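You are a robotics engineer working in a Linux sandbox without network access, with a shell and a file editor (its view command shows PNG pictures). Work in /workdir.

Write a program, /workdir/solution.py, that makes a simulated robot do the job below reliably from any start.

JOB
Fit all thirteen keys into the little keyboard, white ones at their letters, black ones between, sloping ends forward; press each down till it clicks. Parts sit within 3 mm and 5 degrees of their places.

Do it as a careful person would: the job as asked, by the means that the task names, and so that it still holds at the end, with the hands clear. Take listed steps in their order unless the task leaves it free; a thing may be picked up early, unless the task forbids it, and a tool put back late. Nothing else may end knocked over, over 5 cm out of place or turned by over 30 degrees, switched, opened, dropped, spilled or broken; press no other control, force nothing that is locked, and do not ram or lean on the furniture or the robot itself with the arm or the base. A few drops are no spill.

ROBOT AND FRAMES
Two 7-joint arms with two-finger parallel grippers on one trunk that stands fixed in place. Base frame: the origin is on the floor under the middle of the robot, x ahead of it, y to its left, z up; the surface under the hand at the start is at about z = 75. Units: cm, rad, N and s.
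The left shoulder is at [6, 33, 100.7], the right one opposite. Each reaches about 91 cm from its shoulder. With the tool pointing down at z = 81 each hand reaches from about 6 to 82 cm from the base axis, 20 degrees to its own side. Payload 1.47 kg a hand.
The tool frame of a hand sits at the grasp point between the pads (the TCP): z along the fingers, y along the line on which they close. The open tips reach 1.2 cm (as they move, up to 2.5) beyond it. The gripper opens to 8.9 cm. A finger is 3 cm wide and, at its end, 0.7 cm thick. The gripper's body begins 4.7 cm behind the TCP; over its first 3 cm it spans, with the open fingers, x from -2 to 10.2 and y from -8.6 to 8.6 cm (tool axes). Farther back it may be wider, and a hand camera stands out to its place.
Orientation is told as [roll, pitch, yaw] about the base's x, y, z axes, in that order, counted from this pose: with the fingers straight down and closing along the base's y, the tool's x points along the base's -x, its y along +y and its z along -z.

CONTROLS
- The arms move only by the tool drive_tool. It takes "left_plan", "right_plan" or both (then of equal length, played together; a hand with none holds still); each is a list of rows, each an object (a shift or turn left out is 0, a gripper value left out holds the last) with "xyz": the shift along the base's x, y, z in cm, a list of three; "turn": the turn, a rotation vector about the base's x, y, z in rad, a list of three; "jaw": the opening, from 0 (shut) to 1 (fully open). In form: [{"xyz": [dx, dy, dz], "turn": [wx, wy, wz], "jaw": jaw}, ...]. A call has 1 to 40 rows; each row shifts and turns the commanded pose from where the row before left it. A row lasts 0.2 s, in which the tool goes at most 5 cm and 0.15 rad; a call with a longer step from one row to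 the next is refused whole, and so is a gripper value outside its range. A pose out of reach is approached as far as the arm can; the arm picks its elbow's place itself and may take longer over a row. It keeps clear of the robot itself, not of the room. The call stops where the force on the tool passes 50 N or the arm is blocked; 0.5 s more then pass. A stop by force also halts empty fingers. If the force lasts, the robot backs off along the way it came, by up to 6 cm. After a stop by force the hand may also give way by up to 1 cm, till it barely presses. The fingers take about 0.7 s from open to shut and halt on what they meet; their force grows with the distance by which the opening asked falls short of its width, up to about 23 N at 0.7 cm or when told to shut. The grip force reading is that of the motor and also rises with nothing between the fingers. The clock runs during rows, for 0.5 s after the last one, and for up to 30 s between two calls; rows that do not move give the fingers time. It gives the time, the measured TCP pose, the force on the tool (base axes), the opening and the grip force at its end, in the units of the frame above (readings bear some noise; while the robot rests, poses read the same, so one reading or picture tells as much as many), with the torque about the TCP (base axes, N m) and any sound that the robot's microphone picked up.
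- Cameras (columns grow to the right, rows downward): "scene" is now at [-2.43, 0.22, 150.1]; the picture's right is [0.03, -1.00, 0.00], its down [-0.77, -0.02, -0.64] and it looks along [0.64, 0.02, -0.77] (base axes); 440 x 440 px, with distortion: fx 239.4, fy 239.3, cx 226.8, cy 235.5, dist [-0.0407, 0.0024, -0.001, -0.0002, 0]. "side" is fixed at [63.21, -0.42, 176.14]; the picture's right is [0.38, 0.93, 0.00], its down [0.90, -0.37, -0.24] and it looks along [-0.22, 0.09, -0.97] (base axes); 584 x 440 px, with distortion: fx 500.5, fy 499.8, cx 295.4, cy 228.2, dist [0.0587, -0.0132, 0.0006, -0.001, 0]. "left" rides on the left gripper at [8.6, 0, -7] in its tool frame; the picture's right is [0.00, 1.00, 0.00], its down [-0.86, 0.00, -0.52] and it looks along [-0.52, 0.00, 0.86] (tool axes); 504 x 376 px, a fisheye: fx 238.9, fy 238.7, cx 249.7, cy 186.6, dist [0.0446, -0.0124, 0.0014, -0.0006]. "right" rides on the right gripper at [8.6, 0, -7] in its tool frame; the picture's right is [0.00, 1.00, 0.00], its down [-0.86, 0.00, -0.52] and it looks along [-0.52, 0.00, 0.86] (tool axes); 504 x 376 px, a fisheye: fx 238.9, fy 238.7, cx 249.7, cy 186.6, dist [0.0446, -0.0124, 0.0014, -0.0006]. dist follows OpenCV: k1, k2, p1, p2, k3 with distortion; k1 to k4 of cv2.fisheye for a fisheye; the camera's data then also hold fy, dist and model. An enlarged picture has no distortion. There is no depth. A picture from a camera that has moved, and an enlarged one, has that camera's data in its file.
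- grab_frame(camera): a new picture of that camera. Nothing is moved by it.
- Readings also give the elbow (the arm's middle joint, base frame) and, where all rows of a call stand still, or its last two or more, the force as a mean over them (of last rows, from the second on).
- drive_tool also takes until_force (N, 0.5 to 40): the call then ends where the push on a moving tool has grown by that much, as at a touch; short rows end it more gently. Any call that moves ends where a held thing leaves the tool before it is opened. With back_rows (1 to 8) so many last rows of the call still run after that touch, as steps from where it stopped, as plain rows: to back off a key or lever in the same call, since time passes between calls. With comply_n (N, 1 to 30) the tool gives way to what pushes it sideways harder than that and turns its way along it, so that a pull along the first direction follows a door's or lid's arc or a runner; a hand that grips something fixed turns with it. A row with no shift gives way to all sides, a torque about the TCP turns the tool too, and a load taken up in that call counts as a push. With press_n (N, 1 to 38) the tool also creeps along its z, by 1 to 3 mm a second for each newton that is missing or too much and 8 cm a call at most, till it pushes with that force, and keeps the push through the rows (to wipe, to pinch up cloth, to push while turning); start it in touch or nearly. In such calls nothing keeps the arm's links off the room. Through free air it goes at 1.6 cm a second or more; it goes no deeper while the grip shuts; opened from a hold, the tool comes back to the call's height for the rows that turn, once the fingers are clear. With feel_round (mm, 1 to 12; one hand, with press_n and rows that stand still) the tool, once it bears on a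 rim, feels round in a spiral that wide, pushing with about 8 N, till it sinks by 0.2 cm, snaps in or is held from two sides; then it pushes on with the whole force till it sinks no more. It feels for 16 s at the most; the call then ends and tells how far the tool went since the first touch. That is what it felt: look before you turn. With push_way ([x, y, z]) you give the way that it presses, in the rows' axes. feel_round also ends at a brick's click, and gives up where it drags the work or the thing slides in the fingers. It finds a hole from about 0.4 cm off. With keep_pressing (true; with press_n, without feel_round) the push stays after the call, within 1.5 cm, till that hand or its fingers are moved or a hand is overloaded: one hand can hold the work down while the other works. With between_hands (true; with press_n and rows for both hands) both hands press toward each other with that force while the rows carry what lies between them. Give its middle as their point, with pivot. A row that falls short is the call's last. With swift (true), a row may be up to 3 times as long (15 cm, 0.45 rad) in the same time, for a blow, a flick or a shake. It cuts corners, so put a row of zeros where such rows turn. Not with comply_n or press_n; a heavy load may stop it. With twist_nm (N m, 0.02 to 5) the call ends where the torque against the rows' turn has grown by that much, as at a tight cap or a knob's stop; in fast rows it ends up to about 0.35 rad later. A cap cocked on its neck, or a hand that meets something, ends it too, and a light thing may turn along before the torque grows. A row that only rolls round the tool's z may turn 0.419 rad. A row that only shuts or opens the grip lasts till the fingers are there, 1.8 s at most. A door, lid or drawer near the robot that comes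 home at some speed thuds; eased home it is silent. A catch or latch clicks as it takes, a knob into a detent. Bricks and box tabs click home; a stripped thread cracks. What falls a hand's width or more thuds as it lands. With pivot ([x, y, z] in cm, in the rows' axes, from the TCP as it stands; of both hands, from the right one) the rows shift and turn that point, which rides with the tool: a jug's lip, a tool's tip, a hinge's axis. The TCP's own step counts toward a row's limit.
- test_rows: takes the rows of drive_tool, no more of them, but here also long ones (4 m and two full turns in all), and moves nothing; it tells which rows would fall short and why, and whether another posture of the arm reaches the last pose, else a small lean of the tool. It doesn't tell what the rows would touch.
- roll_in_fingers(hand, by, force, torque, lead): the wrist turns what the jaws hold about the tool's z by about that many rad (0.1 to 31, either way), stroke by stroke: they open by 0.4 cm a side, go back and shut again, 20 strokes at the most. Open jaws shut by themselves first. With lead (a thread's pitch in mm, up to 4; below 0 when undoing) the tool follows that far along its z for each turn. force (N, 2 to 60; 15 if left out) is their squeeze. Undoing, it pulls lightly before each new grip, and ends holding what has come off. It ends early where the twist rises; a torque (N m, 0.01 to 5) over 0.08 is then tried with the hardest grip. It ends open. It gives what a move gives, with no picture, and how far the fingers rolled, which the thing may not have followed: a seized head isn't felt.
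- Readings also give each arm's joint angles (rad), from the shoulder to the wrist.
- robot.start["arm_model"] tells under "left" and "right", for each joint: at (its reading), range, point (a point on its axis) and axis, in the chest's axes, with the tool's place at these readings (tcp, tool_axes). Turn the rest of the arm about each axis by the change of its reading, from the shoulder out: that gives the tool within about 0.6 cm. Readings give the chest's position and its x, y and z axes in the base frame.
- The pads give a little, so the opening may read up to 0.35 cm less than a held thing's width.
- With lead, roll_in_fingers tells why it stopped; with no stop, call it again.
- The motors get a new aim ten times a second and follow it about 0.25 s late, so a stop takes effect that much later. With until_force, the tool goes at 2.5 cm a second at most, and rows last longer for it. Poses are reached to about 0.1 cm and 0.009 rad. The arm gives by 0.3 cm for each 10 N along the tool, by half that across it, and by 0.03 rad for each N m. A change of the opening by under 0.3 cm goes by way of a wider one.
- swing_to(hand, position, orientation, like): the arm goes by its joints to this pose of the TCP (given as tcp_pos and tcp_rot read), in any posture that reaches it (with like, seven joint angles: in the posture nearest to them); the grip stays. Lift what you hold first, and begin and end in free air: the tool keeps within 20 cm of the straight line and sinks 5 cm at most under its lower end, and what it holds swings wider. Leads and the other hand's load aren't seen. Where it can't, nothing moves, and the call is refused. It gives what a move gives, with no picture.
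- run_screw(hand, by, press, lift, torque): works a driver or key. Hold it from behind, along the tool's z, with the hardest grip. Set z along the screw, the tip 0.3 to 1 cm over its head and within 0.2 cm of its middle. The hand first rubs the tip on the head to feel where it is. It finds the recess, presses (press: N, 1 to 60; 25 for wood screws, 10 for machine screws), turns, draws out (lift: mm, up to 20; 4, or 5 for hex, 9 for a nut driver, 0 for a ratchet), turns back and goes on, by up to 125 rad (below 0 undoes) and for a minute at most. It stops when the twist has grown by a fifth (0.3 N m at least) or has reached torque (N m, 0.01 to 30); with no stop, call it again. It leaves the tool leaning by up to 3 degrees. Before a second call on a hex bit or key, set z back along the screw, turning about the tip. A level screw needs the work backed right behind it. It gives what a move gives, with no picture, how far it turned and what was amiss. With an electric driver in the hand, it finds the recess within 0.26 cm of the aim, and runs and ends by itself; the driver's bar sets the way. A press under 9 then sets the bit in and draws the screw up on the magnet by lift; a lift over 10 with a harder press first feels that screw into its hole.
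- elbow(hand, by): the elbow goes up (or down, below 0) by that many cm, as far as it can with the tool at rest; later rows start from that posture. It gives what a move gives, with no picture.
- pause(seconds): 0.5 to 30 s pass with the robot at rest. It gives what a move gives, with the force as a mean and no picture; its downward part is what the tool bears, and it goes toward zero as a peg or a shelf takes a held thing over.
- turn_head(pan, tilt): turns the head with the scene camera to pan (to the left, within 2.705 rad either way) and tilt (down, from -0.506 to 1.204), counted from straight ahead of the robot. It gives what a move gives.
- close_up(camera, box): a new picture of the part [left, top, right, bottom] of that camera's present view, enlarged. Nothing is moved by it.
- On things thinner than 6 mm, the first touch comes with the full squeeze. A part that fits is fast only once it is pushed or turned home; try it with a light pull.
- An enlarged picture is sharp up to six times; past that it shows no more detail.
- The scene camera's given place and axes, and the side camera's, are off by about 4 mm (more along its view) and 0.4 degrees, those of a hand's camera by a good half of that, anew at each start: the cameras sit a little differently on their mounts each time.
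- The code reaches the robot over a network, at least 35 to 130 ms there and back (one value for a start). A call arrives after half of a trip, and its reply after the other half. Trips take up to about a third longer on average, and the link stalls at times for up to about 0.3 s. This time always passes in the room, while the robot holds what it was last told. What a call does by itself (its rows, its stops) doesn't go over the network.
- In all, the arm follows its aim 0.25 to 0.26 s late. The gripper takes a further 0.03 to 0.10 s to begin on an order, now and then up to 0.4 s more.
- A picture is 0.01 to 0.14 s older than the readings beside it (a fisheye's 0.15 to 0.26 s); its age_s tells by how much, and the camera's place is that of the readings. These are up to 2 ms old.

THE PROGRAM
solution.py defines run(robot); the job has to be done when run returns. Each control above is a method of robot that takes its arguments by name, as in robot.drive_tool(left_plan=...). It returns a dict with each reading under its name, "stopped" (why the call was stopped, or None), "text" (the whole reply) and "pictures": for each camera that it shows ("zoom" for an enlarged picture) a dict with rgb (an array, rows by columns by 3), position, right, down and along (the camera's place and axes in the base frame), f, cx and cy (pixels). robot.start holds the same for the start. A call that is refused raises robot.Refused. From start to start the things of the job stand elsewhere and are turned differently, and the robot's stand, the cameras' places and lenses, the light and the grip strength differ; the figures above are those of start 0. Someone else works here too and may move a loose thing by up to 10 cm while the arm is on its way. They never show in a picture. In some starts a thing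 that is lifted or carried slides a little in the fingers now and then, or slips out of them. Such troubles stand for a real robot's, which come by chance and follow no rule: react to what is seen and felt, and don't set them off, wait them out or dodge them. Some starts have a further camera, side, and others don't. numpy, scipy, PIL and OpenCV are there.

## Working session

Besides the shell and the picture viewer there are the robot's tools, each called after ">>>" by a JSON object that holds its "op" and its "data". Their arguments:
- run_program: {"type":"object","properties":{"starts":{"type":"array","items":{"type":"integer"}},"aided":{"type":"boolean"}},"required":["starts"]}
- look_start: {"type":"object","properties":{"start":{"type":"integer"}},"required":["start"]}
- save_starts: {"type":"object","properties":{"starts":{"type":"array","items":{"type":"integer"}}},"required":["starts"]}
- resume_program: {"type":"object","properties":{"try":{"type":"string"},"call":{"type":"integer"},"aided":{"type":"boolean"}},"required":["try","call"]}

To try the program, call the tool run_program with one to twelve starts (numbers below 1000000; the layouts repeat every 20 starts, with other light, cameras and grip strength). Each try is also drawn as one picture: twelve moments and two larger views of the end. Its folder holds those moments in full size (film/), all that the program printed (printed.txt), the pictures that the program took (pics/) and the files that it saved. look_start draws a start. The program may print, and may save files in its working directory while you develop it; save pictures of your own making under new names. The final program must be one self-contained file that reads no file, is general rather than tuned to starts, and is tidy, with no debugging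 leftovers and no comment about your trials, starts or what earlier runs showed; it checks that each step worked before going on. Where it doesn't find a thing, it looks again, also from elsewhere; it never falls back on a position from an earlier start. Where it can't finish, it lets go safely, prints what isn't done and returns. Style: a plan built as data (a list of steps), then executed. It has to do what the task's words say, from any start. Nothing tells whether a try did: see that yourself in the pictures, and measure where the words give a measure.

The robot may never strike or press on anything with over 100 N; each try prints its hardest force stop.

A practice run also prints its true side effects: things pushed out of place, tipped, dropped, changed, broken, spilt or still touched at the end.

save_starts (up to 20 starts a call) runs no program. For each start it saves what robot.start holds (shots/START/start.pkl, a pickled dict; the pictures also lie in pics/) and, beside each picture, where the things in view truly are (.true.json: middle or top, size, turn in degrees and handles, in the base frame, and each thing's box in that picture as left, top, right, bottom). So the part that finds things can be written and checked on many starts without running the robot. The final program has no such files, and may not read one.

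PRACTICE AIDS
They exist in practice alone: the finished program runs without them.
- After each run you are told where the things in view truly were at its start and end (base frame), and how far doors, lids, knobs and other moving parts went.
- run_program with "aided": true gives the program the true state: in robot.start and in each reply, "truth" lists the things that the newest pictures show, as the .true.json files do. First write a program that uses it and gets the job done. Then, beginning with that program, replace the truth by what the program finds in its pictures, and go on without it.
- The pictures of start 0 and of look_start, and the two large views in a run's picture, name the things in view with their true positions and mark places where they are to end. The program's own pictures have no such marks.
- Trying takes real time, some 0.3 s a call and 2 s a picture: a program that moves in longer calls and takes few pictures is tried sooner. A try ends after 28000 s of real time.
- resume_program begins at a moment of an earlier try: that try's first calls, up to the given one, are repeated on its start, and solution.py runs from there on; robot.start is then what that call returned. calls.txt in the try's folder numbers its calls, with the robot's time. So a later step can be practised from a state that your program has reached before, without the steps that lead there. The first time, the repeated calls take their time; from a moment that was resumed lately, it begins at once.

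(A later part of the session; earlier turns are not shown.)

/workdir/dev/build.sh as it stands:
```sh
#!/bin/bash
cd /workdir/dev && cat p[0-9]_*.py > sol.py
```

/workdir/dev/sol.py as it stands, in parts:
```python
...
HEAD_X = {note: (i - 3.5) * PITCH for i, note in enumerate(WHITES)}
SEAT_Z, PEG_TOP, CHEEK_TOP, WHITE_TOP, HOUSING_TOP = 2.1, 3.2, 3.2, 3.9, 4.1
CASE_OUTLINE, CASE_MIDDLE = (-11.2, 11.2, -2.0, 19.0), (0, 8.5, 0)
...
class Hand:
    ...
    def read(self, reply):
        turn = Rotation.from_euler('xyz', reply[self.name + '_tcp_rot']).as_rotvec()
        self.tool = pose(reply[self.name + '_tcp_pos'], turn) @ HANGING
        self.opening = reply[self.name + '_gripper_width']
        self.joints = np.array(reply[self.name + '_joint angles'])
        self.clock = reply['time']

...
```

```bash
cd /workdir/dev && sed -n 1171,1540p sol.py
```

```text
        target = placed @ grip.tool
        if np.linalg.norm((self.above(target) - hand.tool)[:3]) > 2:
            self.travel(hand, self.above(target), opening)
        hand.move(lifted(target, self.floor + 3.6 + TIP - target[2, 3]), 1.0, opening)
        if hand.feel_to(target, 0.4, 6):
            if abs(hand.tool[2, 3] - target[2, 3]) > 0.08:
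                hand.move(target, 0.4)
        elif hand.tool[2, 3] - target[2, 3] > grip.depth - 0.6:
            raise Trouble('the fingers met something on the way down')
        hand.close_on(grip, placed)
        del self.loose[grip.note]
        self.goal = None
        return True

    def free_spot(self, hand, shared):
        """The nearest place on the board with room for the held key; in reach of both hands if `shared`."""
        note, grip = hand.grip.note, hand.grip
        low, high = self.board.min(0)[0], self.board.max(0)[0]
        obstacles = [footprint(shape.corners, placed) for shape, placed in self.scenery()]
        rest, half = resting(note, grip.face), length_of(note) / 2
        bars = [level(x, y, self.floor, yaw) for yaw in np.arange(4) * np.pi / 2
                for x in np.arange(low[0], high[0]) for y in np.arange(low[1], high[1])]
        bars = [bar for bar in bars
                if all(depth_inside(self.board, corner) > 0.5 for corner in rectangle(bar, -1.5, 1.5, -half, half))]
        bars.sort(key=lambda bar: np.linalg.norm((bar @ rest @ grip.tool - hand.tool)[:2, 3])
                  + 5 * abs(wrapped(heading(bar @ rest @ grip.tool) - heading(hand.tool))))
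        for hands, width in itertools.product([[hand, self.other(hand)]] * shared + [[hand]], (4.0, 3.3, 2.6, 2.0)):
            for bar in bars:
                room = rectangle(bar, -width, width, -half - width / 4, half + width / 4)
                if not any(overlap(room, area) for area in obstacles) \
                        and all(user.reach(self.above(bar @ rest @ grip.tool)) < EASY_REACH for user in hands):
                    return bar @ rest
        raise Trouble('there is no free place on the board')

    def set_down(self, hand, shared=False):
        """Lay the held key on a free part of the board."""
        note, spot = hand.grip.note, self.free_spot(hand, shared)
        target = spot @ inverse(hand.hold)
        self.travel(hand, lifted(target, CARRY_Z))
        hand.move(lifted(target, 1.5), 1.5, until_force=3)
        hand.move(lifted(target, self.floor + TIP - target[2, 3]), 0.2, until_force=2.5)
        hand.let_go(0.5)
        self.loose[note], self.setbacks, self.phantoms = spot, [], []

    def turn_over(self, giver, note, face):
        """Roll a key by a quarter turn, to a face, by passing it to the other hand; tells whether it could be taken."""
        taker, lying = self.other(giver), face_up(self.loose[note])
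        stance = pose(turn=(-giver.side * np.pi / 4, 0, 0)) @ level(0, 0, 0, np.pi) @ HANGING
        backward = (stance @ inverse(end_grips(note, lying, False)[0].tool) @ end_grips(note, face, False)[0].tool)[2, 2] > 0
        if not self.pick(giver, end_grips(note, lying, backward)):
            return False
        grip = max(end_grips(note, face, backward), key=lambda grip: abs(grip.along - giver.grip.along))
        key, point = stance @ giver.hold, centre_of(note, self.free_spot(giver, True)) + (0, 0, 9)
        key = pose(point - centre_of(note, key)) @ key
        self.park(taker)
        self.travel(giver, key @ inverse(giver.hold))
        target = key @ grip.tool
        if not (taker.move(target @ pose((0, 0, -12)), 4.8, grip.width + 1.6, taker.spin_to(target))
                and taker.move(target @ pose((0, 0, -4)), 2.0)
                and taker.feel_to(target, 0.4, 5)):
            taker.move(taker.aim @ pose((0, 0, -12)), 2.0)
            raise Trouble('the other hand did not get to the key')
        try:
            taker.close_on(grip, key)
            giver.let_go(0.8)
        finally:
            empty = giver if taker.grip else taker
            empty.move(empty.aim @ pose((0, 0, -12)), 2.0)
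            self.park(empty)
        self.set_down(taker)
        return True

    def shove(self, hand, bar, length, top, things):
        """Push a key lengthwise, with the flat of the shut fingers, till one end lies in the open.

        Tells whether there was room for that. `top` is the height of the key's top.
        """
        def cost(option):
            way, distance = ways[option[0]], option[1]
            end = way @ pose((0, length / 2 + distance - 1.5, 0))
            track = rectangle(way, -0.3, 0.3, length / 2, length / 2 + distance)
            return (height_under(track, things, floor) > top - 1, depth_inside(self.board, end[:2, 3]) < -1,
                    room_below(gripper_shape(4.5), end @ fingertips(0, 0.3), things, floor) < 0, distance)

        def strokes(way, distance):
            """The tracks with room for the fingers: the merit of each, and the poses at which it begins and ends."""
            for aside in (0, 0.5, -0.5, 1, -1, 1.5, -1.5):
                path = [way @ pose((aside, along - length / 2, 0)) @ level(0, 0, 0, np.pi / 2) @ fingertips(0, top - self.floor)
                        for along in np.linspace(-2.4, distance, 6)]
                depth = min(1.9, *(room_below(fingers, tool, things, floor) - 0.2 for tool in path))
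                if depth > 0.55 and all(hand.reach(self.above(tool)) <= MAX_REACH for tool in path):
                    yield depth - 0.3 * abs(aside), lifted(path[0], -depth), lifted(path[-1], -depth)

        floor, fingers, ways, tried = self.floor_at(bar), gripper_shape(0), (bar, bar @ level(0, 0, 0, np.pi)), set()
        for index, distance in sorted(itertools.product((0, 1), np.arange(3, 15, 1.5)), key=cost):
            stroke = index not in tried and max(strokes(ways[index], distance), key=lambda stroke: stroke[0], default=None)
            if stroke:
                tried.add(index)
                if self.push(hand, *stroke[1:]):
                    break
        self.stale |= bool(tried)
        return bool(tried)

    def push(self, hand, begin, end):
        """Come down with the shut fingers and move them level; tells whether they got most of the way."""
        flip = min((level(0, 0, 0, yaw) for yaw in (0, np.pi)), key=lambda flip: abs(hand.spin_to(begin @ flip)))
        self.travel(hand, lifted(begin @ flip, 6.5), 0.0)
        if not hand.feel_to(begin @ flip, 0.4, 3):
            return False
        hand.feel_to(end @ flip, 0.4, 3.5)
        done, left = (np.linalg.norm((hand.tool - mark)[:2, 3]) for mark in (begin, end))
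        hand.move(pose(0.5 * unit((begin - end)[:3, 3]) + (0, 0, 0.5)) @ hand.aim, 0.25, until_force=10)
        return done > 2 + left

    def touch(self, hand, bar):
        """Feel with the shut fingertips for something at a bar that stands above the known things."""
        tips = min((bar @ level(0, 0, 0, yaw) @ fingertips(0, 8.5) for yaw in (0, np.pi)), key=lambda tips: abs(hand.spin_to(tips)))
        self.travel(hand, tips, 0.0)
        room = room_below(gripper_shape(0), tips, self.scenery(), self.floor_at(bar))
        hand.move(lifted(tips, min(4.5 - room, 0)), 0.4, until_force=2.5)
        return not hand.feel_to(lifted(tips, 0.3 - room), 0.15, 2)

    def grab(self, hand):
        """Grip what the fingertips have just touched; tells whether something like a key came up with them."""
        touched = hand.tool
        for opening in (4.8, 4.0, 3.2, 2.2):
            depth = min(room_below(gripper_shape(opening), touched, self.scenery(), self.floor_at(touched)), 1.0)
            if depth > 0.45:
                break
        else:
            return False
        hand.move(lifted(touched, 1.0), 1.0)
        hand.set_fingers(opening)
        hand.feel_to(lifted(touched, -depth), 0.2, 3)
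        if hand.tool[2, 3] < touched[2, 3] - 0.35:
            hand.set_fingers(0)
            if 0.8 < hand.opening < 3.3 and hand.move(lifted(hand.aim, 1.2), 0.2, until_force=5) and hand.opening > 0.8:
                hand.grip = Grip(WHITES[-1], 0, 7, 1.0)
                hand.hold = inverse(hand.tool) @ lifted(hand.tool @ inverse(hand.grip.tool), self.floor + 2.0 + TIP - hand.tool[2, 3])
                return True
            hand.let_go(0.4)
        hand.move(lifted(touched, 1.0), 1.0)
        return False

    def retrieve(self, bar, length):
        """Take a key at a bar by feel and lay it down, else shove it; tells whether anything was moved."""
        hand, tops = self.nearest_hand(bar[:3, 3]), []
        self.setbacks.append(bar)
        for along in (0, 2.5, -2.5):
            if self.touch(hand, bar @ pose((0, along, 0))):
                tops.append(hand.tool[2, 3] - TIP)
                if self.grab(hand):
                    self.set_down(hand)
                    return True
        if tops:
            return self.shove(hand, bar, length, min(tops), self.scenery())
        self.setbacks += [bar] * 2
        top = self.floor_at(bar) + THINNEST
        out_of_touch = (height_under(rectangle(bar, -0.3, 0.3, -2, 2), self.scenery(), top) == top
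                        and room_below(gripper_shape(0), bar @ fingertips(0, top - self.floor), self.scenery(), -np.inf) < 0.5)
        return out_of_touch and self.shove(hand, bar, length, top, self.scenery())

    def stray_bars(self, thorough):
        """Places where a key may lie on or against something: unexplained bars, then round where one fell."""
        bars = [bar for view, centre in self.views for bar in self.bars_in(view, centre, 3, self.scenery(), 2 + 2 * thorough)]
        tried = []
        for clearness, bar in sorted(bars, key=lambda bar: -bar[0]):
            if clearness < (0.35 if thorough else 0.45) or len(tried) == 4:
                break
            if any(depth_inside(area, bar[:2, 3]) > 0 for area in tried):
                continue
            tried.append(rectangle(bar, -2, 2, -6, 6))
            for _ in range(2):
                point = lifted(bar, 3)[:3, 3]
                near = [lifted(seen, -3) for _, seen in spot_bars(self.overview(point, 22), pose(point), 12, self.scenery())
                        if depth_inside(tried[-1], seen[:2, 3]) > -1]
                if not near or np.linalg.norm((bar - near[0])[:2, 3]) < 2:
                    break
                bar = near[0]
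            yield from near[:1]

    def salvage(self, missing, thorough):
        """Move a key that cannot be made out to the open board; tells whether one was."""
        fallen = [bar_of(*hand.lost, self.floor) @ pose((aside, 0, 0)) for hand in self.hands.values() if hand.lost
                  for aside in (0, 2.6, -2.6, 5.2, -5.2)]
        return any(self.retrieve(bar, max(map(length_of, missing)))
                   for bar in itertools.chain(self.stray_bars(thorough), fallen * thorough) if self.setbacks_at(bar) < 3)

    def fetch(self, note):
        """Get a key into a hand that can set it in; first stand it upright, in the open and within reach."""
        doubts = 0
        for _ in range(16):
            if self.stale or note not in self.loose:
                self.take_stock()
            if note not in self.loose:
                raise Trouble('the key was not found')
            self.goal = bar_of(note, self.loose[note], self.floor)
            if self.setbacks_at(self.goal):
                del self.loose[note]
                if not self.retrieve(self.goal, length_of(note)):
                    self.phantoms.append(self.goal)
                self.stale = True
                continue
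            hand, pitch = self.choose_hand(note)
            if not self.inspect(hand, note, pitch) and (doubts < 2 or note not in self.loose):
                doubts += 1
                continue
            doubts, placed = 0, self.loose[note]
            face = face_up(placed)
            if face and self.turn_over(hand, note, 1 if face == 2 else 0):
                continue
            if not face and self.pick(hand, self.seat_grips(note, pitch)):
                if hand.reach(self.over_seat(hand, CARRY_Z)) <= MAX_REACH:
                    return hand
                self.set_down(hand, shared=True)
            elif self.pick(hand, any_grips(note, face)):
                self.set_down(hand)
            elif not self.shove(hand, bar_of(note, placed, self.floor), length_of(note),
                                carry(placed, KEY_SHAPES[note].blocks[-1])[:, 2].max(), self.scenery(note)):
                raise Trouble('there is no room for the fingers beside the key')
        raise Trouble('no hand gets the key to its seat')

    # ---- fitting

    def measure_both(self, hand):
        """Measure the keyboard and the held key in the same pictures."""
        shape, key = KEY_SHAPES[hand.grip.note], hand.tool @ hand.hold
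        views = [hand.look(), hand.look(carry(key, shape.corners + 1.2 * np.sign(shape.corners - middle_of(shape))))]
        keyboard, support = refine(views, self.body, self.keyboard, (0.5, 0.5, 0.03, 0, 0, 0.03),
                                   (0.5, 0.25, 0.12, 0.08), [(shape, key)])
        if support < 0.55:
            raise Trouble('the keyboard is not where it was')
        self.keyboard = keyboard
        gripped, others = hand.tool @ hand.first_hold, [(self.body, keyboard)]
        if hand.grip.note in WHITES:
            gripped, _ = refine(views, shape, gripped, (0.05, 0.4, 0, 0, 0.005, 0.008), (0.5, 0.25, 0.12), others)
            spread, starts = (0.05, 0.4, 0.2, 0.04, 0.005, 0.008), [(gripped, (0.08, 0.08)), (key, (0.5, 0.25, 0.12, 0.08))]
        else:
            spread, starts = (0.05, 0, 0, 0, 0.01, 0.006), [(match_creases(views[1], gripped), (0.25, 0.12, 0.08))]
        key, support = max((refine(views, shape, start, spread, reaches, others) for start, reaches in starts),
                           key=lambda fit: fit[1])
        if support > 0.5:
            hand.hold = inverse(hand.tool) @ key

    def over_seat(self, hand, height, shift=(0, 0)):
        """The tool's pose that holds the key's base at a height over its seat."""
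        return self.keyboard @ pose((*shift, height - SEAT_Z)) @ seat(hand.grip.note) @ inverse(hand.hold)

    def key_height(self, hand):
        return carry(inverse(self.keyboard) @ hand.tool @ hand.hold, middle_of(KEY_SHAPES[hand.grip.note]) * (1, 1, 0))[2]

    def bring_over_pegs(self, hand, shift):
        """Measure, and hold the key just over its pegs or its slot; tells whether it got there untouched."""
        note = hand.grip.note
        self.travel(hand, self.over_seat(hand, *((CARRY_Z,) if note in WHITES else (CARRY_Z + 0.5, (0, -1.3)))))
        self.measure_both(hand)
        if note in BLACKS:
            hand.move(self.over_seat(hand, HOUSING_TOP + 0.6, shift), 1.0)
            hand.settle(self.over_seat(hand, HOUSING_TOP + 0.15, shift))
            return True
        index = WHITES.index(note)
        left, right = (bool(self.seated & set(side)) for side in (WHITES[:index][-1:], WHITES[index + 1:][:1]))
        clear = (shift[0] + 0.2 * (left - right), shift[1] - 0.1)
        hand.move(self.over_seat(hand, HOUSING_TOP + 0.5, clear), 1.0)
        if left and right:
            hand.settle(self.over_seat(hand, HOUSING_TOP + 0.15, clear))
        if not hand.feel_to(self.over_seat(hand, PEG_TOP + 0.3, clear), 0.25, 3.5):
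            return False
        hand.settle(self.over_seat(hand, PEG_TOP + 0.2, shift))
        return True

    def insert(self, hand):
        """Lower the held key onto its pegs; where it meets an edge, measure again and try a little aside."""
        goal, deep_enough = (2.75, 3.0) if hand.grip.note in WHITES else (2.6, 3.35)
        for shift in ((0, 0), (0, 0), (0, 0.18), (0, -0.18), (0.1, 0), (-0.1, 0), (0, 0.35), (0, -0.35)):
            for _ in range(3 * self.bring_over_pegs(hand, shift)):
                before = self.key_height(hand)
                hand.move(self.over_seat(hand, goal, shift), 0.15, until_force=4)
                if self.key_height(hand) < deep_enough:
                    return
                if self.key_height(hand) > before - 0.1:
                    break
        raise Trouble('the key does not go onto its pegs')

    def press(self, hand, note, pitch):
        """Press a key that stands on its pegs down with the shut fingertips, till it clicks and is level."""
        top, middle, span = (2.9, 4.525, 2.5) if note in BLACKS else (1.8, 7.4, 3.0)
        for along, force in ((0, 12), (0, 18), (span, 15), (-span, 15), (0, 22)):
            touch = self.keyboard @ seat(note) @ fingertips(middle + along, top, pitch)
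            hand.move(lifted(hand.aim, touch[2, 3] + 1.6 - hand.aim[2, 3]), 1.0)
            hand.move(lifted(touch, 1.5), 1.0, 0.0)
            hand.move(lifted(touch, -2.2), 0.25, until_force=force)
            if abs(hand.tool[2, 3] - touch[2, 3]) < 0.25 and (hand.clicked or force == 22):
                self.seated.add(note)
                self.body = keyboard_shape(self.seated)
                return
        raise Trouble('the key did not click')

    def fit_next(self, notes):
        """Fit the nearest of these keys, so that none is carried over another; awkward ones wait for more room."""
        def order(note):
            if note not in self.loose:
                return self.tried[note] // 2, True, np.inf
            return self.tried[note] // 2, self.hemmed_in(note), -depth_inside(case, centre_of(note, self.loose[note]))

        if self.stale:
            self.take_stock()
        case = rectangle(self.keyboard, *CASE_OUTLINE)
        note = min((note for note in notes if note not in self.seated), key=order)
        self.tried[note] += 1
        hand = self.fetch(note)
        hand.clicked, pitch = False, hand.grip.pitch
        self.insert(hand)
        hand.let_go(0.3)
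        self.press(hand, note, pitch)
        self.setbacks, self.phantoms = [], []

    # ---- steps and trouble

    def recover(self):
        """After trouble: put down what is held and look afresh."""
        self.stale = True
        for hand in self.hands.values():
            if hand.grip:
                self.set_down(hand)
        if self.goal is not None:
            self.setbacks.append(self.goal)
            self.goal = None
        if self.keyboard is not None:
            self.locate_keyboard()
        self.upset = False

    def attempt(self, action, *arguments):
        """Do a step of the plan, again after trouble; tells whether it worked."""
        for _ in range(ATTEMPTS):
            try:
                if self.upset:
                    self.recover()
                action(self, *arguments)
                return True
            except (Trouble, self.robot.Refused) as trouble:
                print(f'{action.__name__}: {trouble}')
                self.upset = True
        return False

    def withdraw(self):
        """Leave the hands empty and clear of the work."""
        for hand in self.hands.values():
            with contextlib.suppress(Trouble, self.robot.Refused):
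                if hand.grip:
                    self.set_down(hand)
            with contextlib.suppress(Trouble, self.robot.Refused):
                if hand.grip:
                    hand.move(lifted(hand.aim, self.floor - hand.aim[2, 3]), 0.3, until_force=2.5)
                    hand.let_go(0.5)
                self.park(hand)


PLAN = [(Job.locate_keyboard,), (Job.feel_height,), (Job.calibrate, 'right'), (Job.calibrate, 'left'),
        (Job.locate_board,), (Job.take_stock,), *[(Job.fit_next, WHITES)] * len(WHITES), *[(Job.fit_next, BLACKS)] * len(BLACKS)]


def run(robot):
    job = Job(robot)
    for step in PLAN:
        if not job.attempt(*step):
            break
    job.withdraw()
    missing = [note for note in NOTES if note not in job.seated]
    print('Not fitted: ' + ', '.join(missing) if missing else 'All thirteen keys are in and have clicked.')
```

```bash
cd /workdir/dev && cat > unused.py <<'EOF'
import ast,re,collections
src=open('sol.py').read()
tree=ast.parse(src)
words=collections.Counter(re.findall(r'[A-Za-z_]\w*',src))
defs=set()
for n in ast.walk(tree):
    if isinstance(n,(ast.FunctionDef,ast.ClassDef)): defs.add(n.name)
    if isinstance(n,(ast.Import,ast.ImportFrom)):
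        for a in n.names: defs.add((a.asname or a.name).split('.')[0])
    if isinstance(n,ast.Name) and isinstance(n.ctx,ast.Store): defs.add(n.id)
    if isinstance(n,ast.Attribute) and isinstance(n.ctx,ast.Store): defs.add(n.attr)
print('once:',[d for d in defs if words[d]<2])
for f in ast.walk(tree):
    if isinstance(f,ast.FunctionDef):
        st={n.id for n in ast.walk(f) if isinstance(n,ast.Name) and isinstance(n.ctx,ast.Store)}|{a.arg for a in f.args.args}
        ld={n.id for n in ast.walk(f) if isinstance(n,ast.Name) and isinstance(n.ctx,ast.Load)}
        u=st-ld-{'_','self'}
        if u: print(f.name,u)
print('max line',max(map(len,src.splitlines())))
print([l for l in src.splitlines() if re.search(r'open\(|pickle|truth|imwrite|\bos\.|debug',l)])
EOF
python3 unused.py; cp sol.py ../solution.py; cp sol.py sol_017.py; cd .. && python3 -c "import solution; print(len(solution.PLAN))"; grep -n "print(" solution.py
```

```text
once: ['WHITE_TOP']
max line 134
[]
19
498:def footprint(corners, placed):
518:                          if overlap(footprint(block, at), area)])
523:    return min(carry(placed, block)[:, 2].min() - height_under(footprint(block, placed), things, floor)
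1055:            blocks = [footprint(block, placed) for block in shape.blocks]
1189:        obstacles = [footprint(shape.corners, placed) for shape, placed in self.scenery()]
1512:                print(f'{action.__name__}: {trouble}')
1540:    print('Not fitted: ' + ', '.join(missing) if missing else 'All thirteen keys are in and have clicked.')
```

```bash
cd /workdir/dev && sed -i 's/^SEAT_Z, PEG_TOP, CHEEK_TOP, WHITE_TOP, HOUSING_TOP = 2.1, 3.2, 3.2, 3.9, 4.1/SEAT_Z, PEG_TOP, CHEEK_TOP, HOUSING_TOP = 2.1, 3.2, 3.2, 4.1/' p1_model.py && ./build.sh && python3 unused.py && cp sol.py ../solution.py && cp sol.py sol_017.py && cd .. && python3 -c "import solution; print(len(solution.PLAN))" && awk 'length>125' solution.py | wc -l
```

```text
once: []
max line 134
[]
19
9
```

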